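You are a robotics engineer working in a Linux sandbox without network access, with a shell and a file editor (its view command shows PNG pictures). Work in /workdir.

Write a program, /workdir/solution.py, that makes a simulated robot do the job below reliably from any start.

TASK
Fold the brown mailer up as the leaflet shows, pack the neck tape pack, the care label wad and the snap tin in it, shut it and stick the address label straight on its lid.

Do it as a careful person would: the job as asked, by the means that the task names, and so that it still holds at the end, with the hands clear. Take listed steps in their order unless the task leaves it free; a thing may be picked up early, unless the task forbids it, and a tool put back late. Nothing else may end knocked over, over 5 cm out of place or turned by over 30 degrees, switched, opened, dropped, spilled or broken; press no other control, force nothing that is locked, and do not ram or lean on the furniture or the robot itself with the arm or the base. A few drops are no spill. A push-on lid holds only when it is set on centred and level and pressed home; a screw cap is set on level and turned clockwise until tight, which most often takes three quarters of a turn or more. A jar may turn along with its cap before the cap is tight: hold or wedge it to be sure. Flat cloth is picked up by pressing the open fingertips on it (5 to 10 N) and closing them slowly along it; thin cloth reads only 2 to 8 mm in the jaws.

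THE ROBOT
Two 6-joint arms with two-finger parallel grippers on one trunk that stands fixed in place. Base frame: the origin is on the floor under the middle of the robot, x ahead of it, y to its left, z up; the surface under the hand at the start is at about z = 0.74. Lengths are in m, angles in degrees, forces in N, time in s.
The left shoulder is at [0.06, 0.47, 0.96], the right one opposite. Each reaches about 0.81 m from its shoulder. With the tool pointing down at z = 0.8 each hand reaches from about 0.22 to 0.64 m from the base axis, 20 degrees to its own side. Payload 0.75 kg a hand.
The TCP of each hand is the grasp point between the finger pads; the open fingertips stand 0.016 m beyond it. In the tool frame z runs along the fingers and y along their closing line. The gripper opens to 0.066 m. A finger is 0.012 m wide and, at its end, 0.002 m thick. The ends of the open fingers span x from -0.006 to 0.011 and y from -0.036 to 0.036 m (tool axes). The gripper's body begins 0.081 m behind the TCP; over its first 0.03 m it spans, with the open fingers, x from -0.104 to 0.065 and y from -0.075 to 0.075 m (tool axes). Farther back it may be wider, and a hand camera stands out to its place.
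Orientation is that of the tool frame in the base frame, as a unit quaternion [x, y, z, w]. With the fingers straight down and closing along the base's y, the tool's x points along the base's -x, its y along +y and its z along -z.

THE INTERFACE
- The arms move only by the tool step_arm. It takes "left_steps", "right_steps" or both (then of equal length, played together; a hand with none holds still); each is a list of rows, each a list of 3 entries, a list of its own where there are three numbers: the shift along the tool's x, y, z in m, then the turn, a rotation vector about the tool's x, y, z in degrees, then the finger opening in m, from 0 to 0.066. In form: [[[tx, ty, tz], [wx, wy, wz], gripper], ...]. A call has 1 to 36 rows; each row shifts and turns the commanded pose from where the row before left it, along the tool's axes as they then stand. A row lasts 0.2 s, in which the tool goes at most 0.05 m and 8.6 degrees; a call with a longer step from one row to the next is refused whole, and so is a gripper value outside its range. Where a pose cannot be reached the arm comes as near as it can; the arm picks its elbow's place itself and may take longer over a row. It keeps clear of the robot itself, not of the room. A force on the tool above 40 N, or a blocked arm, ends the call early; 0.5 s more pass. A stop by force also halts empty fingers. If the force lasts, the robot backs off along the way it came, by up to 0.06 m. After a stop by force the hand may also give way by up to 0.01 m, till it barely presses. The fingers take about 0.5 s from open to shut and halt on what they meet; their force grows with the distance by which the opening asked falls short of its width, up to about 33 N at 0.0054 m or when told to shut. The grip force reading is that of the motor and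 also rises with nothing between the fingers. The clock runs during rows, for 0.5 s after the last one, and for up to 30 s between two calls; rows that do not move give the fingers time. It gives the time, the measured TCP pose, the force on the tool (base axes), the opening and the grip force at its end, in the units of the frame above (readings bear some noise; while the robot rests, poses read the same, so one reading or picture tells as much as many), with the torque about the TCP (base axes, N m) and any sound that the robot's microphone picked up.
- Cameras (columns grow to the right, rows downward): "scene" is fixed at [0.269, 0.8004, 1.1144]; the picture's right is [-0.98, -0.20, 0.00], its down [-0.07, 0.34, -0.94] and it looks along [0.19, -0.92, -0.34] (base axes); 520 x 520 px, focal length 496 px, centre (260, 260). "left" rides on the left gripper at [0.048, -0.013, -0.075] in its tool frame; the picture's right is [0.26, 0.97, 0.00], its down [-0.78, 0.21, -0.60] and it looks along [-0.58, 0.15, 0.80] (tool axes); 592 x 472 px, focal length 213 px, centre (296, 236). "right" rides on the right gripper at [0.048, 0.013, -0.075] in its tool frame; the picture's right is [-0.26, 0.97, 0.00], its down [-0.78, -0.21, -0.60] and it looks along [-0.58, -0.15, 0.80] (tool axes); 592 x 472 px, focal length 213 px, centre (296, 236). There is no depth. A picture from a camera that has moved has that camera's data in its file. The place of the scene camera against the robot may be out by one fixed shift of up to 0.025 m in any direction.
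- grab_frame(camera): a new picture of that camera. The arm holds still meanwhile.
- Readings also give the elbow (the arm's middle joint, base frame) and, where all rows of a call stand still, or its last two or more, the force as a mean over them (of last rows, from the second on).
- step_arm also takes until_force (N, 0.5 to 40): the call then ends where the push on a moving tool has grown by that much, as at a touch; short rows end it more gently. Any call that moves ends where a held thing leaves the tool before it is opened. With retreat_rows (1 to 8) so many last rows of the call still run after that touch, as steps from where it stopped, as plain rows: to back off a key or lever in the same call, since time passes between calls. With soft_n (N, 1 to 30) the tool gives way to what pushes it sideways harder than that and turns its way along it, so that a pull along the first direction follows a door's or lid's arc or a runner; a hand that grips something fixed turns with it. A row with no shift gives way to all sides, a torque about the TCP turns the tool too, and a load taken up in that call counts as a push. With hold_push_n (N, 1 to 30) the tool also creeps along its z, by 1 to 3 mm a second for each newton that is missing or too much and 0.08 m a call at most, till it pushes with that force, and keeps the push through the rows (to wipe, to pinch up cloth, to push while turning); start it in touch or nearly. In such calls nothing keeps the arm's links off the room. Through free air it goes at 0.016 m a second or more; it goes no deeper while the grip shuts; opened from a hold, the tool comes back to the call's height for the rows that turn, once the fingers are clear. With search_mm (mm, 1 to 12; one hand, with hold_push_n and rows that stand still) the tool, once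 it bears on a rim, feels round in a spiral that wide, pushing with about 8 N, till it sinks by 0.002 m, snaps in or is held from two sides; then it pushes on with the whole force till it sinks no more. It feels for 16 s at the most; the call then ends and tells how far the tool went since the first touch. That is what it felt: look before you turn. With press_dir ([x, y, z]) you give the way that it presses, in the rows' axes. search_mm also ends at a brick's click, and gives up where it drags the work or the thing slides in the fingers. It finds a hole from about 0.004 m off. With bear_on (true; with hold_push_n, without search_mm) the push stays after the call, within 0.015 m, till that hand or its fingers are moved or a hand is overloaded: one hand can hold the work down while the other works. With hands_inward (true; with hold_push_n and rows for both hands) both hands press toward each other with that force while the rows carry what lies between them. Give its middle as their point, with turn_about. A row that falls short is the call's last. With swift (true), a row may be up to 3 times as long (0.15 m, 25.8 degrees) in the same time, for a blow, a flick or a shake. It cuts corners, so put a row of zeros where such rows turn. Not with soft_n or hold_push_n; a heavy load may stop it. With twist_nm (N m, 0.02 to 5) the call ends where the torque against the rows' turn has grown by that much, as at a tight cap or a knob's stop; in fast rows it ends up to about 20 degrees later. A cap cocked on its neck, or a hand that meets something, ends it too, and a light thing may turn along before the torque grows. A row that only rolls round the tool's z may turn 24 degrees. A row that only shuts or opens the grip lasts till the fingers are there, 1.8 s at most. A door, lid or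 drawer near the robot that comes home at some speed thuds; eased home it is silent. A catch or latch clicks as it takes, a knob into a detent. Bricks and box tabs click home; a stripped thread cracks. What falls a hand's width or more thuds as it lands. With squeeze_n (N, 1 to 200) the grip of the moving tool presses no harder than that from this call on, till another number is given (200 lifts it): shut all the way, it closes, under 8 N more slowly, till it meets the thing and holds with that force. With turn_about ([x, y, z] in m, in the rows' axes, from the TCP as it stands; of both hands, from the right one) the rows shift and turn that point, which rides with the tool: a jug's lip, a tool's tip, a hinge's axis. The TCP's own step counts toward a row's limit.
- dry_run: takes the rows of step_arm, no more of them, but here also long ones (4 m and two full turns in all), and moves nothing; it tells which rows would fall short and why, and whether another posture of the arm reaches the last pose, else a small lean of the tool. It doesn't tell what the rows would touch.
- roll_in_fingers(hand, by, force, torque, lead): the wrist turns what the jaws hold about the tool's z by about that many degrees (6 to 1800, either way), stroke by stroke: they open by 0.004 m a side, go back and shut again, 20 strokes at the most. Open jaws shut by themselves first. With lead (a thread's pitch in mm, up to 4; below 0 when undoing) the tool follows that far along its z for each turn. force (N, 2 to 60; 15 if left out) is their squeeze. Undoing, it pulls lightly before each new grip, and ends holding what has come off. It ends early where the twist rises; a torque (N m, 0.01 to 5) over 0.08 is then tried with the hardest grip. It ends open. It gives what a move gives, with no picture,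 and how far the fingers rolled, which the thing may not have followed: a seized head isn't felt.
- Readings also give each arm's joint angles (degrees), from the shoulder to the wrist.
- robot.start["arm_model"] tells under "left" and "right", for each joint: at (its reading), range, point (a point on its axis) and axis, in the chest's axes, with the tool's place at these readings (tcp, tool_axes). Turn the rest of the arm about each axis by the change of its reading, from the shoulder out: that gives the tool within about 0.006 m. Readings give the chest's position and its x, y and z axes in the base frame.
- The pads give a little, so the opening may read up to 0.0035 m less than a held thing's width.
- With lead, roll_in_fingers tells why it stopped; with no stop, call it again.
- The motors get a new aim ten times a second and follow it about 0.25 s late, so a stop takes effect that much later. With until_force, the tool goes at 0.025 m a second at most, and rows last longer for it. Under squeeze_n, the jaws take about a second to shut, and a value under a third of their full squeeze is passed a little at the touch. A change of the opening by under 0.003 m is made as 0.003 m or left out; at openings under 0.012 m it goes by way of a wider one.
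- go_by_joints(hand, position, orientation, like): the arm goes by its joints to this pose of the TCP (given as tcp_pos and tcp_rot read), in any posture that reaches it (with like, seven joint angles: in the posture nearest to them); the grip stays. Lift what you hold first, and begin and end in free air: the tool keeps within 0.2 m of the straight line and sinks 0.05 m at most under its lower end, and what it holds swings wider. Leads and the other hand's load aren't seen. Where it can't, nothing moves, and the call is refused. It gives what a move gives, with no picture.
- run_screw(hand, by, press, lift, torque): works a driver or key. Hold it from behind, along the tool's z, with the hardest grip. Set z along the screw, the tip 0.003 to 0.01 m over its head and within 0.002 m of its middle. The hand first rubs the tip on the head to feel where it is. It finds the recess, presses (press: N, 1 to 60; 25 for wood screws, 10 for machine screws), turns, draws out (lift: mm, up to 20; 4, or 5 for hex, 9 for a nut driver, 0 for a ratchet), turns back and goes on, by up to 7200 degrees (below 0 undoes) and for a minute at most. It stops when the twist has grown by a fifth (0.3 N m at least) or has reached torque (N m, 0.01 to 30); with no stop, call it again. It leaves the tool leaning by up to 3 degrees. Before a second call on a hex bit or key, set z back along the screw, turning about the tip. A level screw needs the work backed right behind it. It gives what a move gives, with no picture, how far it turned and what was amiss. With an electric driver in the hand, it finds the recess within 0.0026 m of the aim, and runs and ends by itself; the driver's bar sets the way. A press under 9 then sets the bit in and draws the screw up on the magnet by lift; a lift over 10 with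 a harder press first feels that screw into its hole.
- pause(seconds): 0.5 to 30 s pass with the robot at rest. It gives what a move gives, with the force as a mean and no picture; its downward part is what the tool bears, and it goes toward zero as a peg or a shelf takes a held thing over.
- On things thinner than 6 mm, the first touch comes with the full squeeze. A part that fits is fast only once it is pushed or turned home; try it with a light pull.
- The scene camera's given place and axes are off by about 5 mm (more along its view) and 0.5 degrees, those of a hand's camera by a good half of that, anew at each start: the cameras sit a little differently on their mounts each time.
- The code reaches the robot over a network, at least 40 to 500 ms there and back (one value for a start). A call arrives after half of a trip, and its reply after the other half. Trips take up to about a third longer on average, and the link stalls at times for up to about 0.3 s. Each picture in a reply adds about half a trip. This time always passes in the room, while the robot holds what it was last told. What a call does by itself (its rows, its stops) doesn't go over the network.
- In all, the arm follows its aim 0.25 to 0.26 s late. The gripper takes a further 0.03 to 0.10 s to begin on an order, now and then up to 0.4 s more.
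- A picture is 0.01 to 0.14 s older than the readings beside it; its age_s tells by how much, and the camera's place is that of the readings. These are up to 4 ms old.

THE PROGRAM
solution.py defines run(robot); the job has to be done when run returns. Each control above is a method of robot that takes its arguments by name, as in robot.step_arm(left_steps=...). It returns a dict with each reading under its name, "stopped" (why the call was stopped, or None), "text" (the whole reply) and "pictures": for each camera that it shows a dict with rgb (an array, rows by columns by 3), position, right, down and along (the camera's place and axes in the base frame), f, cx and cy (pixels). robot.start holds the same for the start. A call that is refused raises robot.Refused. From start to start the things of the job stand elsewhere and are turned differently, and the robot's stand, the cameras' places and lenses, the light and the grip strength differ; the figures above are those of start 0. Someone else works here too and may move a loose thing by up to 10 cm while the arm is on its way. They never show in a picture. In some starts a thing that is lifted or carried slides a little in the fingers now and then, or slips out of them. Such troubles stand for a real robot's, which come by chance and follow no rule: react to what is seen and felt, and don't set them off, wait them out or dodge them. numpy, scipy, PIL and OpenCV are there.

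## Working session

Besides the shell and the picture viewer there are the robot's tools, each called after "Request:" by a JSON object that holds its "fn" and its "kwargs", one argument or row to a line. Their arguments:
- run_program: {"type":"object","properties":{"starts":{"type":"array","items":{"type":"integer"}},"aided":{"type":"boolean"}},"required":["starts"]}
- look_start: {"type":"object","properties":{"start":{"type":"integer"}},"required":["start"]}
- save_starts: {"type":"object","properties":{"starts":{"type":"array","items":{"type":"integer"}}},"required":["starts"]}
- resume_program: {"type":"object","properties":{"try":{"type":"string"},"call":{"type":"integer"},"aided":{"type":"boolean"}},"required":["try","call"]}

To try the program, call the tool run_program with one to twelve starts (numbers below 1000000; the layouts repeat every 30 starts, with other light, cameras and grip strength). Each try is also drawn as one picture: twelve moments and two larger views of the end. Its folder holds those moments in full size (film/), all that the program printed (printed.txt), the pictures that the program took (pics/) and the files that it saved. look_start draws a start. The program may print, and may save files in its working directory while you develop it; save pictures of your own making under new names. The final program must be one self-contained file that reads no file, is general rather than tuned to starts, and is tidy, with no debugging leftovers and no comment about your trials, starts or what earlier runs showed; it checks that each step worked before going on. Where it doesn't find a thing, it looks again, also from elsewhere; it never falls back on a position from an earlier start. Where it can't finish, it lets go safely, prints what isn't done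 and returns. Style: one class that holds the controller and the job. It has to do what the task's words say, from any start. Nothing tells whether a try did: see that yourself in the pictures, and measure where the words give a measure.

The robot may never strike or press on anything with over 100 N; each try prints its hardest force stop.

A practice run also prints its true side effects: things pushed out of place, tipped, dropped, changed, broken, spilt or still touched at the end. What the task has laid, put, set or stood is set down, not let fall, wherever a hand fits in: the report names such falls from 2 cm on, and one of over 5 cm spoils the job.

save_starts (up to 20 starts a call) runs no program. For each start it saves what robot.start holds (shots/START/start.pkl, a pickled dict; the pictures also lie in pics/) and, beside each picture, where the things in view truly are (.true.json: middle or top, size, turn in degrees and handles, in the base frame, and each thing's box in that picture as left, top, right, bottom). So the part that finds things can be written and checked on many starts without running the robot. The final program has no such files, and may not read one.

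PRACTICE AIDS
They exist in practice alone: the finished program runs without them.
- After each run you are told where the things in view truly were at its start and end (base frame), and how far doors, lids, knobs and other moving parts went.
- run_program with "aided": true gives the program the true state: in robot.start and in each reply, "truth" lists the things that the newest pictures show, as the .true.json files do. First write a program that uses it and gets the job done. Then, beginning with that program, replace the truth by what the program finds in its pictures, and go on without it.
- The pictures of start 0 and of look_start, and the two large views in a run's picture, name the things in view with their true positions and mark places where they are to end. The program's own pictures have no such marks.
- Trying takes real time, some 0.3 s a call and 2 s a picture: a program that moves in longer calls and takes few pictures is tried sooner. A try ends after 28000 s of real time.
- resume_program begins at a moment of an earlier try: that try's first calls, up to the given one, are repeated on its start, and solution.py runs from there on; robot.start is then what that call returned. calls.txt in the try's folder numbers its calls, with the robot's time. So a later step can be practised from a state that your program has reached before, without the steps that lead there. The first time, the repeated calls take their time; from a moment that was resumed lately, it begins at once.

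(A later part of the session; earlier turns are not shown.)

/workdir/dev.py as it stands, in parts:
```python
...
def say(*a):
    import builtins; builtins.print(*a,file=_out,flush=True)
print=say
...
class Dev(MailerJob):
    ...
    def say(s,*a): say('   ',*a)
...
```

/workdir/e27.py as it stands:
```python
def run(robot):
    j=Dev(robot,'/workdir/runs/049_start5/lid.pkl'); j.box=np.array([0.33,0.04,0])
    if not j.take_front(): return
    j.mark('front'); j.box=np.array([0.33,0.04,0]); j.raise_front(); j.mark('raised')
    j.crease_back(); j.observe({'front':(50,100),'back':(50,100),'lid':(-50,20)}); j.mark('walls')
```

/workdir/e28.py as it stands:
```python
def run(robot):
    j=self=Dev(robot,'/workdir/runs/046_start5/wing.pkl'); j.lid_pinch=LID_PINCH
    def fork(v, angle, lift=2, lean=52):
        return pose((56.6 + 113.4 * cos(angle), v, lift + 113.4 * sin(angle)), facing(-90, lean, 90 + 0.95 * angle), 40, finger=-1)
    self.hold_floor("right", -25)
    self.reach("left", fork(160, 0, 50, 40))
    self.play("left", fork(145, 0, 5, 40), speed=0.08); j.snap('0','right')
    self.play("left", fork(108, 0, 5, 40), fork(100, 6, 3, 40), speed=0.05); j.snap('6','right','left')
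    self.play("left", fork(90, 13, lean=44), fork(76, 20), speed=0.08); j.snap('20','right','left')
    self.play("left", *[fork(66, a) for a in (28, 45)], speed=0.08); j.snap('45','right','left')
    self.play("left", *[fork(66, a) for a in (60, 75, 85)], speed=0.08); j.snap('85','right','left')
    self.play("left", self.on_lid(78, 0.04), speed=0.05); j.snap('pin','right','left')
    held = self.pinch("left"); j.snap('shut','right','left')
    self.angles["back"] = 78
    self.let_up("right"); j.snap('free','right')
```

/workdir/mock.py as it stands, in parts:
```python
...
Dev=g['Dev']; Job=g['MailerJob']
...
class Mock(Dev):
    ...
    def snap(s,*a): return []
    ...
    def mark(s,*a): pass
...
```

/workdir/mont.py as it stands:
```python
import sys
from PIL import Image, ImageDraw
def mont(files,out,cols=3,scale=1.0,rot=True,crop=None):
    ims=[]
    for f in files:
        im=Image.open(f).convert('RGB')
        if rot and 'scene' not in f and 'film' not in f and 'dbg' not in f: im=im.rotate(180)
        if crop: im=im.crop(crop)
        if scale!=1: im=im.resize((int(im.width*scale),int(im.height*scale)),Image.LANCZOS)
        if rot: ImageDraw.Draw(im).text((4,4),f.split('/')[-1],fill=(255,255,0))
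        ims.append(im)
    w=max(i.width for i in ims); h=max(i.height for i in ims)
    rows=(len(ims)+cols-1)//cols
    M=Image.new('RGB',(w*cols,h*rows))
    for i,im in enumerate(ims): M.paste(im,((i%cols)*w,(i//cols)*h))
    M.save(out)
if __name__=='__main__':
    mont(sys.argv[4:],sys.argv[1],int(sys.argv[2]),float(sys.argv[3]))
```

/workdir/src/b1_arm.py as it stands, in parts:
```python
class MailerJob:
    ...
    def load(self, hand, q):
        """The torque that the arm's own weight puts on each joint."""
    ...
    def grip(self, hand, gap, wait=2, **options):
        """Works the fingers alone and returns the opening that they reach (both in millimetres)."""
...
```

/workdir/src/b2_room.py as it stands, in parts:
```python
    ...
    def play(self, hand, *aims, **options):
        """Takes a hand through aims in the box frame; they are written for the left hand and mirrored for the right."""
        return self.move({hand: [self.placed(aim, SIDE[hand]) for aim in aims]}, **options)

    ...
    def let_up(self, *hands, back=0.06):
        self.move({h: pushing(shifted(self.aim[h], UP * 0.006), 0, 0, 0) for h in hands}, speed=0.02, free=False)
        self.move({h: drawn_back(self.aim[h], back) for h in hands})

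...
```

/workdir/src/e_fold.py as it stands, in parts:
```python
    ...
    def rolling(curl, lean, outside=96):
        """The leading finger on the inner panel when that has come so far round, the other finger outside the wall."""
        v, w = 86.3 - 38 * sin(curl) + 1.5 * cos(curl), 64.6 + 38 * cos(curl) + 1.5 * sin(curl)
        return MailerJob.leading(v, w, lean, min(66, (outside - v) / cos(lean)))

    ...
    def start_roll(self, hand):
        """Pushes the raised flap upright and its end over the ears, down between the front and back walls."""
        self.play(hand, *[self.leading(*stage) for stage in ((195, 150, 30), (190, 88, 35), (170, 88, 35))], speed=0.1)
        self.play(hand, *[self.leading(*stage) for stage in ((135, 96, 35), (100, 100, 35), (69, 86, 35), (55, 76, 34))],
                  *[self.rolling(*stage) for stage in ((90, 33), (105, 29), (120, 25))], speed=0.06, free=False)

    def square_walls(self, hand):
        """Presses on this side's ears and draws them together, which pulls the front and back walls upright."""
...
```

```bash
cd /workdir && cat src/c_see.py src/d_job.py
```

```text
    # ---------------------------------------------------------------- the mailer's shape

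    def prepare_model(self):
        """Sample points along all panel edges, and a map of which panel covers each place of the blank."""
        self.cover = np.zeros((1000, 1000), np.uint8)
        points, normals, owners = [], [], []
        outlines = [(i, panel.outline, 1) for i, panel in enumerate(PANELS.values())] + [(0, s, -1) for s in SLOTS]
        for index, outline, way in outlines:
            corners = np.round((outline[:, ::-1] * 2000 + (500, 300)) * 16).astype(np.int32)
            cv2.fillPoly(self.cover, [corners], index + 1 if way > 0 else 0, shift=4)
            way *= np.sign(cv2.contourArea(outline.astype(np.float32), True))
            for a, b in zip(outline, np.roll(outline, -1, 0)):
                length = np.linalg.norm(b - a)
                if length > 0.006:
                    along = (b - a) / length
                    for x in np.linspace(0.002, length - 0.002, int(length / 0.003)):
                        points.append([*(a + along * x), CARD / 2])
                        normals.append([way * along[1], -way * along[0], 0])
                        owners.append(index)
        self.edge = (np.array(points), np.array(normals), np.array(owners))
        cells = np.argwhere(self.cover[::14, ::14]) * 14
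        inside = np.c_[(cells - (300, 500)) / 2000, np.full(len(cells), CARD / 2)]
        self.face = (np.vstack([inside, points[::2]]), np.r_[self.cover[tuple(cells.T)] - 1, owners[::2]])

    @staticmethod
    def folded(angles, box=None):
        """For each panel the rotation and shift that take the flat blank's points to the box frame (or the room)."""
        frames = {}
        for name, panel in PANELS.items():
            if panel.parent is None:
                tilt, heel = ry(angles.get("floor", 0.0)), PANELS["back"].hinge
                shift = heel - tilt @ heel + UP * angles.get("lift", 0.0) / 1000
                frames[name] = (tilt, shift) if box is None else (rz(box[2]) @ tilt, rz(box[2]) @ shift + (*box[:2], TABLE))
                continue
            turn, shift = frames[panel.parent]
            fold = rot(np.array([panel.out[1], -panel.out[0], 0]) * angles.get(name, 0.0))
            frames[name] = (turn @ fold, shift + turn @ (panel.hinge - fold @ panel.hinge))
        return frames

    def depth_of_card(self, frames, eye, rays):
        """How far along each ray the nearest panel lies (inf where there is none), and which it is."""
        nearest, which = np.full(len(rays), np.inf), np.full(len(rays), -1)
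        for index, (turn, shift) in enumerate(frames.values()):
            start, way = turn.T @ (eye - shift), rays @ turn
            for height in (0.0, CARD):
                reach = (height - start[2]) / np.where(abs(way[:, 2]) < 1e-6, 1e-6, way[:, 2])
                cell = np.clip((start[:2] + way[:, :2] * reach[:, None]) * 2000 + (300.5, 500.5), 0, 999).astype(int)
                hit = (self.cover[cell[:, 0], cell[:, 1]] == index + 1) & (reach > 0) & (reach < nearest)
                nearest[hit], which[hit] = reach[hit], index
        return nearest, which

    def to_room(self, point):
        return np.array([*self.box[:2], TABLE]) + rz(self.box[2]) @ np.asarray(point, float)

    def to_box(self, point):
        return (point - np.array([*self.box[:2], TABLE])) @ rz(self.box[2])

    # ---------------------------------------------------------------- pictures

    @staticmethod
    def given_axes(picture):
        return Rotation.from_matrix(np.stack([picture[k] for k in ("right", "down", "along")], 1)).as_matrix()

    def camera_pose(self, view, errors=None):
        hand = view["camera"]
        if hand == "scene":
            return self.scene_pose or (view["position"], self.given_axes(view))
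        errors = self.errors[hand] if errors is None else errors
        p, turn = self.true_pose(hand, view["q"], errors)
        place, axes = self.mount[hand]
        return p + turn @ (place + errors[12:15]), turn @ rot(errors[15:18]) @ axes

    def look(self, camera):
        """A new picture with the camera's true pose and the layers that the fits need."""
        view = dict(self.robot.grab_frame(camera=camera)["pictures"][camera], camera=camera)
        if camera in HANDS:
            place, axes = self.mount[camera]
            turn = self.given_axes(view) @ axes.T
            q = self.solve(camera, view["position"] - turn @ place, turn, self.joints(camera))
            view["q"] = self.joints(camera) if q is None else q
        view["pose"] = self.camera_pose(view)
        return self.with_layers(view)

    @staticmethod
    def with_layers(view):
        rgb = cv2.GaussianBlur(view["rgb"].astype(np.float32), (0, 0), 0.7)
        dark = cv2.morphologyEx((rgb.max(-1) < 60).astype(np.uint8), cv2.MORPH_OPEN, np.ones((7, 7), np.uint8))
        view.update(blue=rgb[..., 2], brown=(rgb[..., 0] - rgb[..., 2]) / (rgb.sum(-1) + 30),
                    dark=cv2.dilate(dark, np.ones((7, 7), np.uint8)))
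        grey = np.percentile(view["brown"][view["dark"] == 0], 15) if (view["dark"] == 0).any() else 0.0
        view["card"] = np.clip((view["brown"] - grey - 0.085) / 0.03, -1, 1) * (view["dark"] == 0)
        return view

    @staticmethod
    def project(view, points, pose=None):
        """Pixels (column, row) and depth of points in the room."""
        eye, axes = pose or view["pose"]
        local = (points - eye) @ axes
        pixels = view["f"] * local[..., :2] / np.maximum(local[..., 2:], 1e-3) + (view["cx"] - 0.5, view["cy"] - 0.5)
        return pixels, local[..., 2]

    @staticmethod
    def rays(view, pixels, pose=None):
        flat = (np.asarray(pixels, float) - (view["cx"] - 0.5, view["cy"] - 0.5)) / view["f"]
        return unit(np.concatenate([flat, np.ones_like(flat[..., :1])], -1) @ (pose or view["pose"])[1].T)

    @staticmethod
    def sample(layer, pixels, order=1):
        return map_coordinates(layer, [pixels[..., 1], pixels[..., 0]], order=order, mode="nearest")

    def in_sight(self, view, pixels, depth, margin=3):
        rows, columns = view["dark"].shape
        return (depth > 0.02) & np.all((pixels > margin) & (pixels < (columns - margin - 1, rows - margin - 1)), -1)

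    def place_points(self, frames, points, owners):
        turns, shifts = (np.array(part) for part in zip(*frames.values()))
        return np.einsum("nij,nj->ni", turns[owners], points) + shifts[owners]

    def match_outline(self, view, frames, radius, pose=None):
        """Finds the card's outline against its background within so many pixels of where the model has it."""
        pose = pose or view["pose"]
        points, normals, owners = self.edge

        def seen(flat):
            return self.project(view, self.place_points(frames, flat, owners), pose)

        pixels, depth = seen(points)
        across = unit(seen(points + np.cross(normals, UP) * 1e-4)[0] - pixels)[:, ::-1] * (-1, 1)
        across *= np.sign(((seen(points + normals * 1e-4)[0] - pixels) * across).sum(1))[:, None]
        points = points + np.sign(((seen(points + UP * 1e-4)[0] - pixels) * across).sum(1))[:, None] * UP * CARD / 2
        pixels, depth = seen(points)
        keep = self.in_sight(view, pixels, depth)
        for gap in (1.2, 3.0):
            beside = self.rays(view, pixels + across * gap, pose)
            keep &= np.isinf(self.depth_of_card(frames, pose[0], beside)[0])
        points, owners, pixels, across = points[keep], owners[keep], pixels[keep], across[keep]
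        steps = np.arange(-radius - 3, radius + 3.01, 0.5)
        line = pixels[:, None] + across[:, None] * steps[:, None]
        blue, brown, dark = self.sample(view["blue"], line), self.sample(view["brown"], line), self.sample(view["dark"], line, 0)
        slope, steps = blue[:, 7:-5] - blue[:, 5:-7], steps[6:-6]
        fading = np.maximum(brown[:, :-12] - brown[:, 12:], brown[:, 2:-10] - brown[:, 8:-4])
        score = slope * (fading > 0.04) * (dark[:, 6:-6] == 0) * (1 - 0.3 * abs(steps) / radius)
        each, best = np.arange(len(score)), score.argmax(1)
        found = (score[each, best] > 4) & (best > 0) & (best < len(steps) - 1)
        best = np.clip(best, 1, len(steps) - 2)
        a, b, c = (slope[each, best + k] for k in (-1, 0, 1))
        offset = steps[best] + 0.5 * np.clip(0.5 * (a - c) / np.minimum(a - 2 * b + c, -1e-6), -1, 1)
        return points[found], owners[found], (pixels + across * offset[:, None])[found], across[found]

    @staticmethod
    def adjust(misfit, x, spread, noise=None, rounds=3, prior=None):
        """Gauss-Newton with a prior; with a noise level the misfits are weighed robustly. Gives x and its information."""
        prior = np.zeros(len(x)) if prior is None else prior
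        for _ in range(rounds):
            r = misfit(x)
            slopes = np.stack([(misfit(x + step) - r) / 0.01 for step in np.diag(spread * 0.01)], 1)
            weight = np.ones(len(r)) if noise is None else 1 / (1 + (r / noise) ** 2) / (2 * noise) ** 2
            information = slopes.T @ (slopes * weight[:, None]) + np.eye(len(x))
            x = x - spread * np.linalg.solve(information, slopes.T @ (weight * r) + (x - prior) / spread)
        return x, information / np.outer(spread, spread)

    def fit_camera(self, view, spread, radii=(16, 12, 8, 5, 3, 2)):
        """The camera's pose as the mailer's outline tells it, with its information, or None."""
        frames, (eye, axes) = self.folded(self.angles, self.box), view["pose"]
        x = np.zeros(6)
        for radius in radii:
            points, owners, pixels, across = self.match_outline(view, frames, radius, (eye + x[:3], rot(x[3:]) @ axes))
            if len(points) < 60:
                return None
            placed = self.place_points(frames, points, owners)

            def misfit(y):
                return ((self.project(view, placed, (eye + y[:3], rot(y[3:]) @ axes))[0] - pixels) * across).sum(1)

            x, information = self.adjust(misfit, x, np.repeat(spread, 3), radius / 4, 4)
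        if np.median(abs(misfit(x))) > 0.45:
            return None
        return eye + x[:3], rot(x[3:]) @ axes, information

    def fit_mailer(self, views, names=(), shift=0.004, give=10.0, radii=(10, 6, 3, 2)):
        """Refines the mailer's place and the named folds from its outline. Returns how well each is known."""
        start = np.r_[self.box, [self.angles[n] for n in names]]
        spread = np.r_[shift, shift, shift * 400, np.full(len(names), give)]
        x = start.copy()

        def frames_at(y):
            return self.folded({**self.angles, **dict(zip(names, y[3:]))}, y[:3])

        for radius in radii:
            matches = [self.match_outline(view, frames_at(x), radius) for view in views]

            def misfit(y):
                frames = frames_at(y)
                return np.concatenate([((self.project(view, self.place_points(frames, points, owners))[0] - pixels)
                                        * across).sum(1) for view, (points, owners, pixels, across) in zip(views, matches)])

            x, information = self.adjust(misfit, x, spread, max(radius / 4, 0.7), prior=start)
        self.box = x[:3]
        self.angles.update(zip(names, x[3:]))
        return np.sqrt(np.diag(np.linalg.inv(information)))

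    def silhouette(self, view, frames, names=PANELS):
        """Which pixels these panels cover."""
        eye, axes = view["pose"]
        mask = np.zeros(view["dark"].shape, np.uint8)
        for name in names:
            turn, shift = frames[name]
            outline = PANELS[name].outline
            local = (np.c_[outline, np.full(len(outline), CARD / 2)] @ turn.T + shift - eye) @ axes
            corners = []
            for a, b in zip(local, np.roll(local, -1, 0)):
                if a[2] > NEAR:
                    corners.append(a)
                if (a[2] > NEAR) != (b[2] > NEAR):
                    corners.append(a + (b - a) * (NEAR - a[2]) / (b[2] - a[2]))
            if corners:
                corners = np.array(corners)
                pixels = view["f"] * corners[:, :2] / corners[:, 2:] + (view["cx"] - 0.5, view["cy"] - 0.5)
                cv2.fillPoly(mask, [np.round(pixels * 4).astype(np.int32)], 1, shift=2)
        return mask

    def agreement(self, views, angles, box):
        """Brown pixels less other pixels under the mailer's silhouette."""
        frames = self.folded(angles, box)
        return sum(float(view["card"][self.silhouette(view, frames) > 0].sum()) for view in views)

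    def scan_folds(self, views, ranges, step=5.0):
        """Rough folds from the silhouette: each named fold is tried over its range, twice round."""
        for name, (low, high) in list(ranges.items()) * min(2, len(ranges)):
            tried = np.arange(low, high + step / 2, step)
            scores = np.array([self.agreement(views, {**self.angles, name: angle}, self.box) for angle in tried])
            self.angles[name] = tried[np.argmax(scores - 3 * abs(tried - self.angles.get(name, 0.0)))]

    # ---------------------------------------------------------------- finding the blank and calibrating on it

    def top_view(self, view, layer, corner, size, cell, height):
        """A layer of the picture as seen from above on a level plane, and where it is in sight."""
        x, y = np.meshgrid(corner[0] + cell * np.arange(size[0]), corner[1] + cell * np.arange(size[1]), indexing="ij")
        pixels, depth = self.project(view, np.stack([x, y, np.full_like(x, height)], -1))
        maps = np.clip(pixels, -10, 2000).astype(np.float32)
        return cv2.remap(layer, maps, None, cv2.INTER_LINEAR), self.in_sight(view, pixels, depth)

    def find_blank(self, views):
        """Rough place of the flat blank: where its shape covers the most brown and the least of the table."""
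        corner, cell, evidence = np.array([-0.2, -0.8]), 0.004, np.zeros((320, 400), np.float32)
        for view in views:
            brown, seen = self.top_view(view, view["brown"], corner, evidence.shape, cell, TABLE + CARD)
            seen &= self.top_view(view, view["dark"], corner, evidence.shape, cell, TABLE + CARD)[0] == 0
            if seen[80:220, 100:300].sum() > 500:
                low, high = np.percentile(brown[80:220, 100:300][seen[80:220, 100:300]], (15, 97))
                evidence += seen * np.clip((brown - (low + high) / 2) / max(high - low, 0.05) * 4, -1, 1)
        best = (-np.inf,)
        for yaw in range(-180, 180, 3):
            shape = np.zeros((161, 161), np.float32)
            for panel in PANELS.values():
                cv2.fillPoly(shape, [np.round((panel.outline @ rz(yaw)[:2, :2].T / cell + 80)[:, ::-1]).astype(np.int32)], 1)
            shape = 2 * shape - cv2.dilate(shape, np.ones((9, 9), np.uint8))
            _, score, _, (column, row) = cv2.minMaxLoc(cv2.matchTemplate(evidence, shape, cv2.TM_CCORR))
            best = max(best, (score / (shape > 0).sum(), *(corner + cell * (np.array([row, column]) + 80)), yaw))
        self.box = np.array(best[1:])
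        return best[0] > 0.6

    def sight_on_blank(self, view, spread):
        """Notes with the picture where the camera stood against the blank."""
        fit = self.fit_camera(view, spread)
        if fit is None:
            return False
        back = np.kron(np.eye(2), rz(-self.box[2]))
        doubt = back @ np.linalg.inv(fit[2]) @ back.T + np.diag([0.0003] * 3 + [0.06] * 3) ** 2
        view["sighting"] = (self.to_box(fit[0]), rz(-self.box[2]) @ fit[1], np.linalg.inv(np.linalg.cholesky(doubt)))
        return True

    def calibrate(self, views):
        """Solves for both arms' errors and the blank's place from the sightings. Returns each one's misfit."""
        n = len(ARM_SPREAD)
        known = {}

        def misfit(x):
            parts = []
            for index, view in enumerate(views):
                errors = x[:n] if view["camera"] == "left" else x[n:2 * n]
                key = (index, errors.tobytes())
                if key not in known:
                    known[key] = self.camera_pose(view, errors)
                eye, axes = known[key]
                place, turn, weight = view["sighting"]
                back = rz(-x[-1])
                skew = np.degrees(cv2.Rodrigues(back @ axes @ turn.T)[0].ravel())
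                parts.append(weight @ np.r_[back @ (eye - (*x[-3:-1], TABLE)) - place, skew])
            return np.concatenate(parts)

        x = np.r_[self.errors["left"], self.errors["right"], self.box]
        spread = np.r_[ARM_SPREAD, ARM_SPREAD, 0.05, 0.05, 10]
        x = self.adjust(misfit, x, spread, rounds=2, prior=np.r_[np.zeros(2 * n), self.box])[0]
        self.errors, self.box = {"left": x[:n], "right": x[n:2 * n]}, x[-3:]
        for h in HANDS:
            p, turn = self.true_pose(h, self.planned[h])
            self.aim[h] = self.aim[h]._replace(p=p + TIP * turn[:, 2], turn=turn)
        return np.linalg.norm(misfit(x).reshape(-1, 6), axis=1)

    # ---------------------------------------------------------------- the job

    def facing(self, hand, heading, lean=0.0, roll=0.0):
        """Tool axes: fingers down and leant toward the heading, the camera on the side they lean away from."""
        return rz(heading) @ ry(-lean) @ DOWN @ rz(roll)

    def rest_aim(self, hand):
        return Aim(np.array([0.33, SIDE[hand] * 0.36, 0.98]), self.facing(hand, -SIDE[hand] * 40))

    def survey(self):
        """Finds the blank, and uses its known shape to learn where the hands and cameras truly are."""
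        for h in sorted(HANDS, key=lambda h: -SIDE[h] * self.aim[h].p[1]):
            self.jump(h, np.array([0.33, SIDE[h] * 0.2, 1.0]), self.facing(h, -SIDE[h] * 25, -8))
        self.move({h: self.aim[h]._replace(gap=0.0) for h in HANDS}, wait=2)
        views = [self.look(h) for h in HANDS]
        if not self.find_blank(views):
            raise Setback("the mailer was not found")
        self.move({h: self.rest_aim(h) for h in HANDS}, speed=0.2)
        scene = self.look("scene")
        sightings = []
        for h in HANDS:
            s = SIDE[h]
            for u, v, w, heading, lean, roll in ((0.10, 0.05, 0.20, 30, 0, 0), (0.09, -0.02, 0.11, 50, 25, 0),
                                                 (0.04, 0.04, 0.07, 60, 12, 70), (0.02, 0.10, 0.10, 60, -5, 20),
                                                 (0.0, 0.06, 0.08, 60, 10, -45), (0.08, 0.13, 0.06, 50, 15, 80),
                                                 (-0.03, 0.10, 0.13, 70, 20, -20)):
                tip = self.to_room((u, s * v, w))
                for extra in (0, 8, 16, 24, 32):
                    turn = self.facing(h, -s * heading, lean + extra, s * -roll)
                    q = self.joints_for(h, tip, turn)
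                    if q is not None and q[2] > 25 and q[1] < 62:
                        self.move({h: Aim(tip, turn)}, speed=0.18, spin=40, wait=1)
                        view = self.look(h)
                        if self.sight_on_blank(view, (0.01, 3.0)):
                            sightings.append(view)
                        break
            self.move({h: [Aim(self.aim[h].p * (1, 1, 0) + (0, 0, 0.93), self.aim[h].turn), self.rest_aim(h)]}, speed=0.2)
        misfits = self.calibrate(sightings)
        print(len(sightings), np.round(misfits, 1))
        self.sightings = sightings
        self.scene0 = scene
```

```bash
cd /workdir && cat dev.py wrap.py mk.sh last.sh mock.py e29.py e31.py; ls runs | tail -8
```

```text
import pickle as _pk, time as _time, os as _os
np.set_printoptions(linewidth=220, suppress=True, precision=1)
class Spy:
    strict=True
    def __init__(s, robot):
        s.r=robot; s.start=robot.start; s.Refused=robot.Refused; s.n=0; s.truth={}; s.last=robot.start; s.note(robot.start); s.pics=0; s.job=None
    def note(s, r):
        for t in r.get('truth') or []: s.truth[t['name'].replace('brown mailer ','')]=dict(t,n=s.n)
    def __getattr__(s, name):
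        f=getattr(s.r,name)
        def g(**k):
            r=f(**k); s.n+=1; s.note(r); s.last=r
            if r.get('stopped'):
                say('  STOP',s.n,name,r['stopped'][:110])
                if s.strict: raise SystemExit
            for line in r['text'].split('\n'):
                if not line.startswith(('time_s','left_','right_','chest','left joints','right joints','taken','stopped','stops so far')): say('  text',s.n,line[:160])
            return r
        return g
_out=open('out.txt','w')
def say(*a):
    import builtins; builtins.print(*a,file=_out,flush=True)
print=say
SHORT={'front wall':'F','back wall':'B','lid':'L','tuck flap':'T','left front ear':'lfe','left back ear':'lbe','right front ear':'rfe','right back ear':'rbe','left outer wall':'lo','left wall top':'lt','left inner wall':'li','right outer wall':'ro','right wall top':'rt','right inner wall':'ri','left lid wing':'lw','right lid wing':'rw'}
LONG={'front wall':'front','back wall':'back','lid':'lid','tuck flap':'tuck','left outer wall':'left outer','left wall top':'left top','left inner wall':'left inner','right outer wall':'right outer','right wall top':'right top','right inner wall':'right inner','left lid wing':'left wing','right lid wing':'right wing'}
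class Dev(MailerJob):
    def __init__(s, robot, state=None):
        s.spy=Spy(robot); s.k=0
        if state is None: super().__init__(s.spy)
        else:
            d=_pk.load(open(state,'rb')); s.__dict__.update({k:Aim(*v[1:]) if isinstance(v,tuple) and isinstance(v[0],str) and v[0]=='Aim' else v for k,v in d['d'].items()}); s.aim={h:Aim(*a) for h,a in s.aim.items()}; s.spy.n=d['n']; s.spy.truth=d['truth']; s.robot=s.spy; s.prepare_model(); s.truth_obstacles()
    def mark(s, name):
        d={k:v for k,v in s.__dict__.items() if k not in('robot','spy','cover','edge','face','obstacles','k')}
        d['aim']={h:tuple(a) for h,a in s.aim.items()}
        d={k:('Aim',)+tuple(v) if isinstance(v,Aim) else v for k,v in d.items()}
        d['reading']={k:v for k,v in s.reading.items() if k!='pictures'}
        _pk.dump(dict(d=d,n=s.spy.n,truth=s.spy.truth),open(f'{name}.pkl','wb')); say('MARK',name,'call',s.spy.n,'t',s.reading['time_s'])
    def tell(s, tag=''):
        T=s.spy.truth; m=T.get('brown mailer'); o=''
        if m: o+=f"box {m['centre']} {m['yaw']+90:.0f} t{m['tilt']} "
        o+=' '.join(f"{SHORT[k]}={t['now']:.0f}"+('' if t['n']==s.spy.n else '?') for k,t in sorted(T.items(),key=lambda kv:list(SHORT).index(kv[0]) if kv[0] in SHORT else 0) if k in SHORT and abs(t['now'])>0.7)
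        say(f'[{s.spy.n}]',tag,o,'|',' '.join(f"{h[0]}{s.to_box(s.tip(h)[0])*1000} F{np.round(s.force(h)).astype(int)}" for h in HANDS if s.tip(h)[0][2]<0.96))
    def snap(s, tag, *cams):
        n0=s.spy.n; vs=[s.look(c) for c in cams or ('scene',)]; s.keep(vs,tag)
        for t in s.spy.truth.values():
            if t['n']>n0: t['n']=s.spy.n
        s.tell(tag); return vs
    def true_angles(s):
        for k,t in s.spy.truth.items():
            if k in SHORT: s.angles[LONG.get(k,k)]=t['now']
    def force(s,h): return np.array(s.reading[f'{h}_wrist_force'])
    def say(s,*a): say('   ',*a)
    def seen(s,views,names=()):
        s.keep(views,'see'); n0=s.spy.n-len(views)
        for t in s.spy.truth.values():
            if t['n']>n0: t['n']=s.spy.n
        s.tell('see'); say('      fit',s.box*(1000,1000,1),{k:round(float(s.angles[k]),1) for k in names or ()})
        _pk.dump(([{k:v for k,v in w.items() if k not in('blue','brown','dark','card')} for w in views],s.box,dict(s.angles),dict(s.spy.truth)),open(f'view{s.spy.n}.pkl','wb'))
    def keep(s,views,tag):
        for v in views:
            s.k+=1; im=v['rgb'] if v['camera']=='scene' else v['rgb'][::-1,::-1]
            im=np.ascontiguousarray(im[...,::-1]); cv2.putText(im,f'{s.k} {tag} {s.spy.n}',(6,18),0,0.6,(0,255,255),2); cv2.imwrite(f's{s.k:03d}.png',im)
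    def truth_obstacles(s):
        pts=[]
        for c,yaw,size in (((0.416,-0.287),-94,(120,118,75)),((0.355,-0.283),-94,(89,44,76)),((0.481,0.392),134,(110,190,26))):
            p=block((-size[0]/2,size[0]/2),(-size[1]/2,size[1]/2),(-size[2],0),8); pts.append(p@rz(yaw).T+(*c,TABLE))
        for z in np.arange(0,0.27,0.01): pts.append(np.c_[np.full(40,0.67+z*0.55),np.linspace(-0.2,0.2,40),np.full(40,TABLE+z)])
        s.obstacles=cKDTree(np.vstack(pts))
_run=run
def run(robot):
    import traceback
    try: _run(robot)
    except SystemExit: say('EXIT')
    except Exception as e: say('ERROR',repr(e)[:200],' > '.join(f'{f.name}:{f.lineno}' for f in traceback.extract_tb(e.__traceback__)[1:]))
#!/bin/bash
cd /workdir; cat $(LC_ALL=C ls src/*.py) dev.py $1 wrap.py > solution.py; python3 -c "import ast;ast.parse(open('solution.py').read())"
#!/bin/bash
cd /workdir; D=$(ls -d runs/*/ | sort | tail -1); echo $D; cat $D/out.txt | cut -c1-260
ls $D/s[0-9]*.png >/dev/null 2>&1 && python3 - "$D" "${1:-4}" "${2:-0.8}" <<'P'
import sys,glob
from mont import mont
mont(sorted(glob.glob(sys.argv[1]+'s[0-9]*.png')),'dbg/a.png',int(sys.argv[2]),float(sys.argv[3]),rot=False)
P
"""runs an experiment's motions without the robot: python3 mock.py eN.py"""
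import sys,numpy as np
from off import load
g,_=load()
from scipy.spatial.transform import Rotation
from scipy.spatial import cKDTree
Dev=g['Dev']; Job=g['MailerJob']
SRC=g['SRC'].split('\n')
def where(st):
    st=[f for f in st if f.filename==sys.argv[1] or f.filename=='sol' and f.name not in('play','play_both','reach','travel','move','rows_to')]
    return '>'.join(f.name if f.filename=='sol' else str(f.lineno) for f in st)+(' `'+SRC[st[-1].lineno-1].strip()[:60]+'`' if st[-1].filename=='sol' else '')
class Mock(Dev):
    def __init__(s,robot,state=None):
        class R: start={}; Refused=Exception
        super().__init__(R(),state); s.robot=s; s.log=[]
    def step_arm(s,**k): return dict(s.reading,stopped=None,left_finger_gap=0.003,right_finger_gap=0.003)
    def pause(s,**k): return s.reading
    def joints(s,h): return s.planned[h]
    def rows_to(s,hand,aims):
        try: out=Job.rows_to(s,hand,aims)
        except g['Setback']:
            for a in aims:
                if s.joints_for(hand,a.p,a.turn) is None: print('  UNREACHABLE',hand,s.to_box(a.p)*1000,s.solve(hand,a.p-0.016*a.turn[:,2],a.turn)); break
            raise
        s.log+=[(hand,a) for a in aims]; return out
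    def move(s,paths,**k):
        s.log=[]; Job.move(s,paths,**k)
        import traceback; ln=where(traceback.extract_stack())
        for h in paths:
            A=[a for hh,a in s.log if hh==h]; H=np.vstack([s.hull(a) for a in A[::2]])
            q=np.array([s.joints_for(h,a.p,a.turn) for a in A[::2]]); R=g['RANGES']
            m=np.c_[np.minimum(q-R[:,0],R[:,1]-q),q[:,2]-25,q[:,4]-8].min(0)
            pl=np.maximum(H[:,0]-0.184,H[:,2]-0.86).min()*1000; ob=s.obstacles.query(H)[0].min()*1000; low=(H[:,2].min()-0.74)*1000
            ot=cKDTree(s.hull(s.aim[g['OTHER'][h]])).query(H)[0].min()*1000
            C=s.card_points(s.angles,s.box); Bd=np.vstack([a.p+g['GRIPPER_BODY']@a.turn.T for a in A[::2]]); dd,ii=cKDTree(C).query(Bd); nm=list(g['PANELS'])[s.face[1][ii[dd.argmin()]]]
            w=[f'{n}={v:.0f}' for n,v,lim in ((f'ease(j{m.argmin()})',m.min(),8),('plinth',pl,8),('obst',ob,15),('low',low,8),('other',ot,25),(nm,dd.min()*1000,15)) if v<lim]
            if w: print('  line',ln,h,*w)
        return True
    def look(s,c): return None
    def snap(s,*a): return []
    def tell(s,*a): pass
    def mark(s,*a): pass
    def fit_mailer(s,*a,**k): return np.zeros(9)
    def scan_folds(s,*a,**k): pass
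    def seen(s,*a): pass
    def agreement(s,v,angles,box): return -abs(angles.get('floor',0)-24)
g['Dev']=Mock; g['say']=lambda *a:None
exec(compile(open(sys.argv[1]).read(),sys.argv[1],'exec'),g)
try: g['run'](None); print('mock ok')
except g['Setback'] as e:
    import traceback; print('FAILED line',where(traceback.extract_tb(e.__traceback__)),e)
def run(robot):
    j=Dev(robot,'/workdir/runs/050_start5/walls.pkl')
    W={'front':(50,100),'back':(50,100),'lid':(-50,20)}
    assert j.fold_ears('left'); j.observe({**W,'left front ear':(40,110),'left back ear':(40,110)}); j.mark('lears')
    assert j.fold_ears('right'); j.observe({**W,'right front ear':(40,110),'right back ear':(40,110)}); j.mark('ears')
    j.press_on('right',pose((8,44,0),facing(-20,8),24))
    if not j.raise_side('left'): return
    j.snap('rest','left','right'); j.mark('side')
    j.start_roll('left'); j.angles.update({'left outer':90,'left top':25,'left inner':95}); j.snap('120','right'); j.mark('r120')
    j.let_up('right',back=0.09)
    j.square_walls('right'); j.snap('squared','right','left','scene'); j.mark('squared')
def run(robot):
    j=Dev(robot,'/workdir/runs/054_start5/shut.pkl'); L,R='left','right'
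    def on_ears(u, w, gap, force=0.0): return pose((u, 76, w), facing(-90, 42), gap, (0, 0, -force))
    a=j.rolling(180,0)._replace(gap=0.0)
    j.grip(L,14); say(j.grip(L,0,squeeze_n=8,wait=5)); j.snap('soft',R)
    for f in (8,16,24):
        j.play(L,pushing(a,0,0,-f),speed=0.02,free=False,wait=3); j.snap(f'down{f}',R)
    j.play(L,a,speed=0.02,free=False,wait=2); j.grip(L,16,squeeze_n=200); j.snap('loose',R)
    for u,g in ((-4,24),(-6,18),(-6,10)):
        j.play(R,on_ears(u,44,g,6),speed=0.02,free=False,wait=3); j.snap(f'u{u} g{g}',R)
    say(j.grip(L,0)); j.snap('shut',R,L)
048_start5
049_start5
050_start5
051_start5
052_start5
053_start5
054_start5
055_start5
```

```bash
cd /workdir && ./last.sh 4 0.7; ls runs/055_start5 runs/055_start5/film | head -50; cat start0/pics/000_scene.true.json 2>/dev/null | head -c 3000; ls start0/pics shots | head -30
```

```text
runs/055_start5/
8.5
[223] soft box [0.325, 0.034, 0.742] 2 t0 F=82 B=91 L=-24? lfe=90 lbe=90 rfe=84 rbe=86 lo=90 lt=68 li=112 lw=13 rw=-2 | l[-5.7 85.4 28.9] F[-2  3  1] r[  0.7 -72.8  53.2] F[-2  0 12]
[225] down8 box [0.325, 0.034, 0.741] 2 t0 F=82 B=91 L=-24? lfe=90 lbe=90 rfe=84 rbe=86 lo=90 lt=68 li=112 lw=13 rw=-2 | l[-5.4 85.6 28.6] F[  8 -11  16] r[  0.7 -72.9  53.2] F[-1  0 13]
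[227] down16 box [0.324, 0.034, 0.741] 2 t0 F=82 B=91 L=-24? lfe=90 lbe=90 rfe=84 rbe=85 lo=90 lt=69 li=111 lw=13 rw=-2 | l[-5.7 86.  28.2] F[  8 -11  17] r[  0.7 -72.8  53.2] F[-1  1 13]
[229] down24 box [0.321, 0.045, 0.741] 3 t0 F=84 B=91 L=-24? lfe=90 lbe=90 rfe=76 rbe=67 lo=90 lt=69 li=111 lw=13? rw=-1 | l[-18.   96.3   8.4] F[  5 -11   9] r[  1.3 -73.2  53.3] F[ 0  1 13]
[232] loose box [0.328, 0.042, 0.748] 1 t4 F=84 B=91 L=-24? lfe=90 lbe=90 rfe=81 rbe=76 lo=90 lt=64 li=107 ro=4 lw=13? rw=-1 | l[-5.1 87.8 25.5] F[-1  5 -1] r[  3.6 -74.8  53.1] F[-1 -3 14]
  STOP 233 step_arm stopped in row 4 (left hand): the held thing left the tool; the commanded pose is now the measured one
EXIT
runs/055_start5:
calls.txt
film
film.png
out.txt
pics
printed.txt
s001.png
s002.png
s003.png
s004.png
s005.png
solution.py

runs/055_start5/film:
00_432s.png
01_432s.png
02_432s.png
03_455s.png
04_455s.png
05_455s.png
06_455s.png
07_455s.png
08_455s.png
09_458s.png
10_458s.png
11_458s.png
shots:
0
1
10
11
12
13
14
15
16
17
18
19
2
3
4
5
6
7
8
9

start0/pics:
000_left.json
000_left.png
000_right.json
000_right.png
000_scene.json
000_scene.png
```

View /workdir/dbg/a.png

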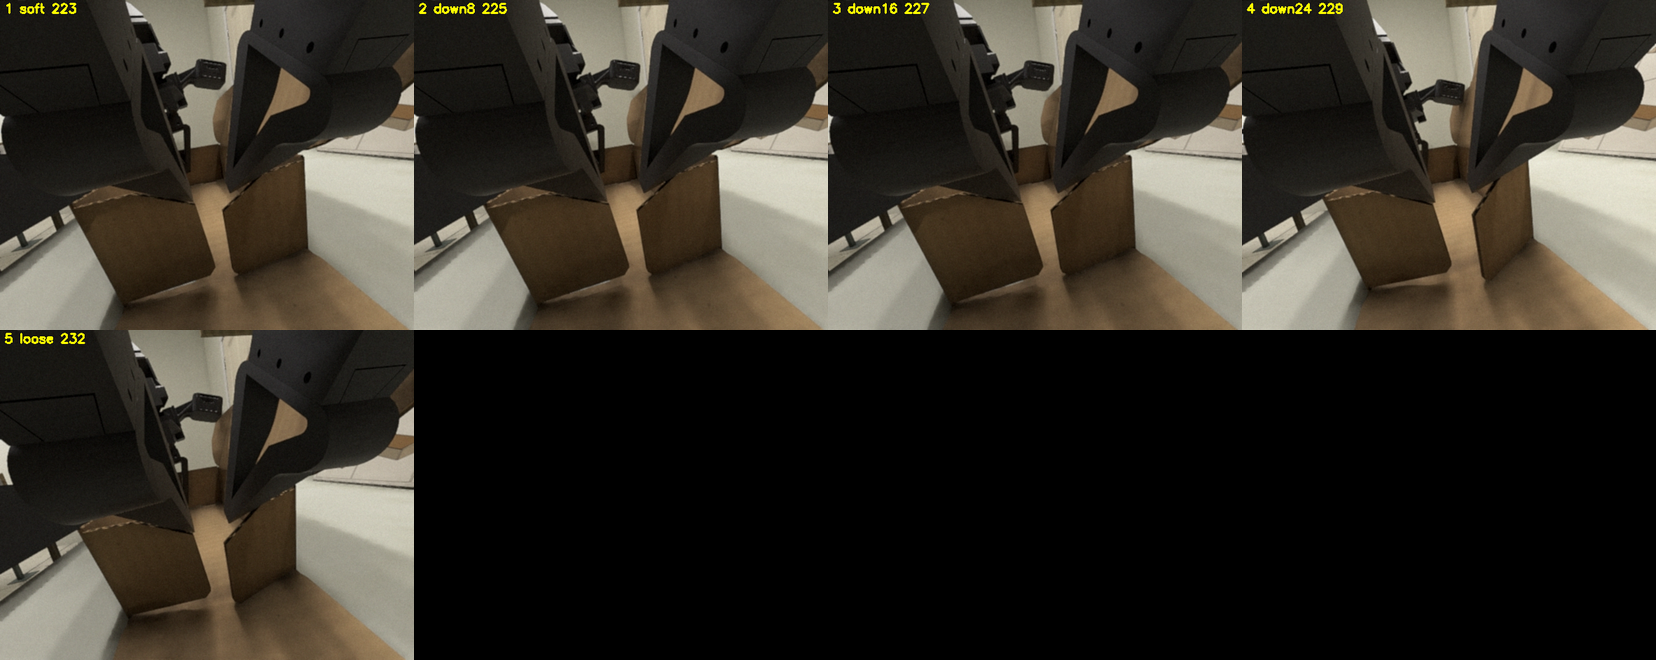

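```bash
cd /workdir && cat runs/054_start5/out.txt | cut -c1-200; cat e30.py; tail -12 runs/053_start5/out.txt | cut -c1-200; python3 - <<'P'
import pickle
d=pickle.load(open('runs/054_start5/shut.pkl','rb'))
for k,v in d['truth'].items():
    if k in('left wall top','left inner wall','left front ear','brown mailer','front wall'): print(k,v)
print(list(d['truth']))
P
```

```text
[210] (135, 20) box [0.323, 0.033, 0.741] 2 t0 F=82 B=91 L=-24? lfe=89 lbe=90 rfe=85 rbe=94 lo=89 lt=70 li=67 lw=13 rw=-1 | l[-2.6 72.4 33.8] F[-3  4  4] r[  1.5 -71.9  55.4] F[-2  1 14]
0.04
[212] (150, 14) box [0.324, 0.031, 0.741] 2 t0 F=82 B=91 L=-24? lfe=89 lbe=89 rfe=84 rbe=93 lo=88 lt=72 li=84 lw=13 rw=-2 | l[-4.2 77.3 30.8] F[-3  4  3] r[  1.  -72.4  53.7] F[-2  0 13]
0.0295
[214] (160, 9) box [0.324, 0.031, 0.741] 2 t0 F=82 B=91 L=-24? lfe=89 lbe=90 rfe=84 rbe=93 lo=89 lt=73 li=91 lw=13 rw=-2 | l[-5.1 79.2 29.3] F[-4  4  3] r[  1.  -72.4  53.7] F[-2  0 14]
0.0249
[216] (170, 4) box [0.324, 0.031, 0.741] 2 t0 F=82 B=91 L=-24? lfe=89 lbe=90 rfe=84 rbe=93 lo=89 lt=73 li=100 lw=13 rw=-2 | l[-5.7 82.3 29. ] F[-4  3  1] r[  0.8 -72.7  53.4] F[-2  1 14]
0.0186
[218] (180, 0) box [0.324, 0.033, 0.741] 2 t0 F=82 B=91 L=-24? lfe=90 lbe=90 rfe=84 rbe=88 lo=90 lt=70 li=104 lw=13 rw=-2 | l[-5.7 83.3 29.7] F[-2  0  1] r[  0.7 -72.7  53.3] F[-2  0 13]
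0.0124
8.3
[220] shut box [0.324, 0.033, 0.741] 2 t0 F=82 B=91 L=-24? lfe=90 lbe=90 rfe=84 rbe=88 lo=90 lt=69 li=111 lw=13 rw=-2 | l[-5.2 83.8 30.1] F[-3  2  1] r[  0.7 -72.8  53.2] F[-2  0 13]
MARK shut call 220 t 443.0
30.4
[223] open box [0.324, 0.033, 0.741] 2 t0 F=82 B=91 L=-24? lfe=89 lbe=90 rfe=84 rbe=88 lo=89 lt=65 li=102 lw=13? rw=-2 | l[-5.8 85.7 28.8] F[-3  4  2] r[  0.7 -72.8  53.2] F[-1  1 13]
[228] off box [0.325, 0.034, 0.741] 2 t0 F=82? B=90? L=-24? lfe=86 lbe=87 rfe=84 rbe=85 lo=51 lt=42 li=61 lw=13 rw=-2 | l[-20.1  88.   96.5] F[ 1  0 -4] r[   1.1 -117.6   95.4] F[ 4  6 -4]
MARK off call 228 t 449.2
def run(robot):
    j=Dev(robot,'/workdir/runs/050_start5/walls.pkl')
    j.fold_ears('left'); j.snap('end','left','right')
      fit [328.4  40.1   0.8] {}
[185] see box [0.325, 0.038, 0.741] 1 t0 F=84 B=78 L=-24? lfe=86 lbe=87 rfe=85 rbe=86 lt=-1 li=17 lw=13? | l[  0.2 190.7  75. ] F[ 6 -4 -4] r[  5.5 -46.    6.2] F[ 0 -2 16]
      fit [328.7  39.9   1.3] {'left inner': 16.9}
    pinch left 2.9
[190] raised box [0.323, 0.039, 0.741] 2 t0 F=83 B=78 L=-24? lfe=88 lbe=87 rfe=85 rbe=86 lo=82 li=12 lw=13 | l[ -2.9 100.1 112.6] F[-5  9 -1] r[  4.6 -45.2   6.1] F[ 0 -1 16]
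[195] rest box [0.323, 0.039, 0.741] 2 t0 F=83 B=78 L=-24 lfe=86? lbe=87? rfe=85 rbe=86 lo=49? lt=1 li=19 lw=13 | l[ -8.7 144.7 162.9] F[ 0  0 -5] r[  4.8 -45.    6.1] F[ 1  0 17]
MARK side call 195 t 412.0
[198] 120 box [0.323, 0.039, 0.741] 2 t0 F=82 B=78 L=-24? lfe=106 lbe=99 rfe=85 rbe=86 lo=92 lt=60 li=59 lw=13? | l[-1.3 72.4 39.5] F[-5 10 10] r[  4.7 -45.2   6.1] F[-1  0 17]
MARK r120 call 198 t 419.2
[203] over ears box [0.323, 0.036, 0.742] 2 t0 F=82 B=78 L=-24? lfe=90 lbe=95 rfe=85 rbe=88 lo=90 lt=63 li=59 lw=13? | l[-1.2 70.3 37.8] F[-2  3  4] r[  2.2 -74.6  64. ] F[ 0 -1  6]
[208] squared box [0.323, 0.036, 0.741] 2 t0 F=82 B=91 L=-24? lfe=90 lbe=90 rfe=85 rbe=93 lo=90 lt=63 li=59 lw=7 | l[-1.2 69.7 38. ] F[-3  4  5] r[  1.8 -71.4  56.6] F[-3  0 16]
MARK squared call 208 t 431.8
brown mailer {'name': 'brown mailer', 'centre': [0.324, 0.033, 0.741], 'size': [0.186, 0.113, 0.003], 'yaw': -88.0, 'tilt': 0, 'foot_top_z': [0.74, 0.743], 'n': 220}
front wall {'name': 'brown mailer front wall', 'centre': [0.264, 0.03, 0.772], 'moves': 'turns', 'axis': [-0.04, 1.0, 0.0], 'pivot': [0.268, 0.031, 0.742], 'now': 82.5, 'shut_open': [90.0, 0.0], 'n': 220}
left front ear {'name': 'brown mailer left front ear', 'centre': [0.285, 0.121, 0.775], 'handles': [[0.305, 0.122, 0.773]], 'moves': 'turns', 'axis': [0.13, 0.01, -0.99], 'pivot': [0.26, 0.12, 0.773], 'now': 89.6, 'shut_open': [90.0, 0.0], 'n': 220}
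left inner wall {'name': 'brown mailer left inner wall', 'centre': [0.321, 0.12, 0.776], 'handles': [[0.321, 0.12, 0.753]], 'moves': 'turns', 'axis': [1.0, 0.04, 0.0], 'pivot': [0.321, 0.12, 0.807], 'now': 111.2, 'shut_open': [90.0, 0.0], 'n': 220}
left wall top {'name': 'brown mailer left wall top', 'centre': [0.321, 0.123, 0.806], 'moves': 'turns', 'axis': [1.0, 0.04, 0.0], 'pivot': [0.321, 0.126, 0.805], 'now': 68.8, 'shut_open': [90.0, 0.0], 'n': 220}
['brown mailer', 'neck tape pack', 'inside', 'care label wad', 'snap tin', 'address label', 'front wall', 'right front ear', 'trim board', 'right outer wall', 'left front ear', 'right wall top', 'back wall', 'left outer wall', 'right back ear', 'right inner wall', 'left inner wall', 'left wall top', 'label feeder', 'left back ear', 'pressing cloth', 'cloth dish', 'lid', 'left lid wing', 'right lid wing', 'tuck flap']
```

```bash
cd /workdir && mv e27.py e28.py e30.py e31.py old/ && cat > e32.py <<'E'
def run(robot):
    j=Dev(robot,'/workdir/runs/053_start5/side.pkl'); L,R='left','right'
    j.let_up(R,back=0.09)
    j.square_walls(R); j.snap('squared',R,L); j.mark('squared')
    j.start_roll(L); j.snap('120',R); j.mark('r120')
    for st in ((135,20),(150,14),(160,9),(170,4),(180,0)):
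        j.play(L,j.rolling(*st),speed=0.03,free=False,wait=1); j.snap(str(st),R)
    j.mark('r180')
    say(j.grip(L,0)); j.snap('shut',R,L); j.mark('shut')
    j.grip(L,30); j.snap('open',R)
E
python3 mock.py e32.py && ./mk.sh e32.py
```

```text
  line 3>let_up `self.move({h: pushing(shifted(self.aim[h], UP * 0.006), 0, 0` right lid=14
  line 5>start_roll `self.play(hand, *[self.leading(*stage) for stage in ((135, 9` left left inner=2
  line 7 left left inner=1
  line 7 left left inner=6
  line 7 left left inner=3
  line 7 left left inner=3
  line 7 left left inner=7
mock ok
```

Request:
{"fn": "resume_program", "kwargs": {
  "try": "053_start5",
  "call": 195,
  "aided": true
}}

```text
start 5: the program ran to its end; ended at 445 s after 27 calls; force stops 0; side effects: tp box left inner is still touched; tp box right back ear is still touched; picture: runs/056_start5/film.png
truly, at the start (base frame, m): brown mailer middle [0.35, 0.013, 0.741], turned -90.0 degrees; neck tape pack middle [0.432, 0.344, 0.756], turned 131.0 degrees; brown mailer inside top [0.354, 0.013, 0.743], turned -90.0 degrees; care label wad middle [0.531, 0.441, 0.757], turned 138.0 degrees; snap tin middle [0.48, 0.397, 0.757], turned 134.0 degrees; address label middle [0.355, -0.283, 0.816], turned -94.0 degrees; brown mailer front wall middle [0.263, 0.013, 0.741], turned to 0.0 degrees (shut 90.0, open 0.0); brown mailer right front ear middle [0.263, -0.102, 0.741], turned to -0.0 degrees (shut 90.0, open 0.0); trim board middle [0.481, 0.392, 0.744], turned 134.0 degrees; brown mailer right outer wall middle [0.35, -0.112, 0.741], turned to -0.0 degrees (shut 90.0, open 0.0); brown mailer left front ear middle [0.264, 0.128, 0.741], turned to -0.0 degrees (shut 90.0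, open 0.0); brown mailer right wall top middle [0.35, -0.147, 0.741], turned to 0.0 degrees (shut 90.0, open 0.0); brown mailer back wall middle [0.439, 0.013, 0.741], turned to -0.0 degrees (shut 90.0, open 0.0); brown mailer left outer wall middle [0.351, 0.138, 0.741], turned to -0.0 degrees (shut 90.0, open 0.0); brown mailer right back ear middle [0.437, -0.102, 0.741], turned to 0.0 degrees (shut 90.0, open 0.0); brown mailer right inner wall middle [0.35, -0.181, 0.741], turned to 0.0 degrees (shut 90.0, open 0.0)
truly, at the end (base frame, m): brown mailer middle [0.325, 0.035, 0.741], turned -87.0 degrees; neck tape pack middle [0.432, 0.344, 0.756], turned 131.0 degrees; brown mailer inside top [0.329, 0.036, 0.743], turned -87.0 degrees; address label middle [0.355, -0.283, 0.816], turned -94.0 degrees; brown mailer left inner wall middle [0.32, 0.116, 0.779], turned to 117.3 degrees (shut 90.0, open 0.0); brown mailer left outer wall middle [0.319, 0.129, 0.773], turned to 89.7 degrees (shut 90.0, open 0.0); brown mailer left wall top middle [0.32, 0.126, 0.807], turned to 47.6 degrees (shut 90.0, open 0.0); brown mailer left front ear middle [0.285, 0.123, 0.774], turned to 89.5 degrees (shut 90.0, open 0.0); brown mailer right back ear middle [0.36, -0.051, 0.771], turned to 94.0 degrees (shut 90.0, open 0.0); brown mailer right front ear middle [0.295, -0.059, 0.774], turned to 83.2 degrees (shut 90.0, open 0.0); brown mailer right outer wall middle [0.331, -0.089, 0.742], turned to 0.2 degrees (shut 90.0, open 0.0); brown mailer right lid wing middle [0.406, -0.066, 0.856], turned to -0.3 degrees (shut 90.0, open 0.0); brown mailer right wall top middle [0.333, -0.124, 0.742], turned to -0.0 degrees (shut 90.0, open 0.0); brown mailer back wall middle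 [0.38, 0.038, 0.773], turned to 91.4 degrees (shut 90.0, open 0.0); brown mailer front wall middle [0.265, 0.032, 0.773], turned to 84.1 degrees (shut 90.0, open 0.0); brown mailer left lid wing middle [0.39, 0.144, 0.857], turned to 11.3 degrees (shut 90.0, open 0.0)
truly, parts that move: brown mailer front wall turns from 90 (shut) to 0 (open) degrees: 0 at the start, 0 to 85.1 on the way, 84.1 at the end; brown mailer right front ear turns from 90 (shut) to 0 (open) degrees: -0 at the start, -0.8 to 142.4 on the way, 83.2 at the end; brown mailer right outer wall turns from 90 (shut) to 0 (open) degrees: -0 at the start, -0.2 to 1 on the way, 0.2 at the end; brown mailer left front ear turns from 90 (shut) to 0 (open) degrees: -0 at the start, -2.2 to 143.9 on the way, 89.5 at the end; brown mailer right wall top turns from 90 (shut) to 0 (open) degrees: 0 at the start, 0 to 0.1 on the way, -0 at the end; brown mailer back wall turns from 90 (shut) to 0 (open) degrees: -0 at the start, -0 to 92.4 on the way, 91.4 at the end; brown mailer left outer wall turns from 90 (shut) to 0 (open) degrees: -0 at the start, -1.4 to 90.5 on the way, 89.7 at the end; brown mailer right back ear turns from 90 (shut) to 0 (open) degrees: 0 at the start, -0.6 to 145 on the way, 94 at the end
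```

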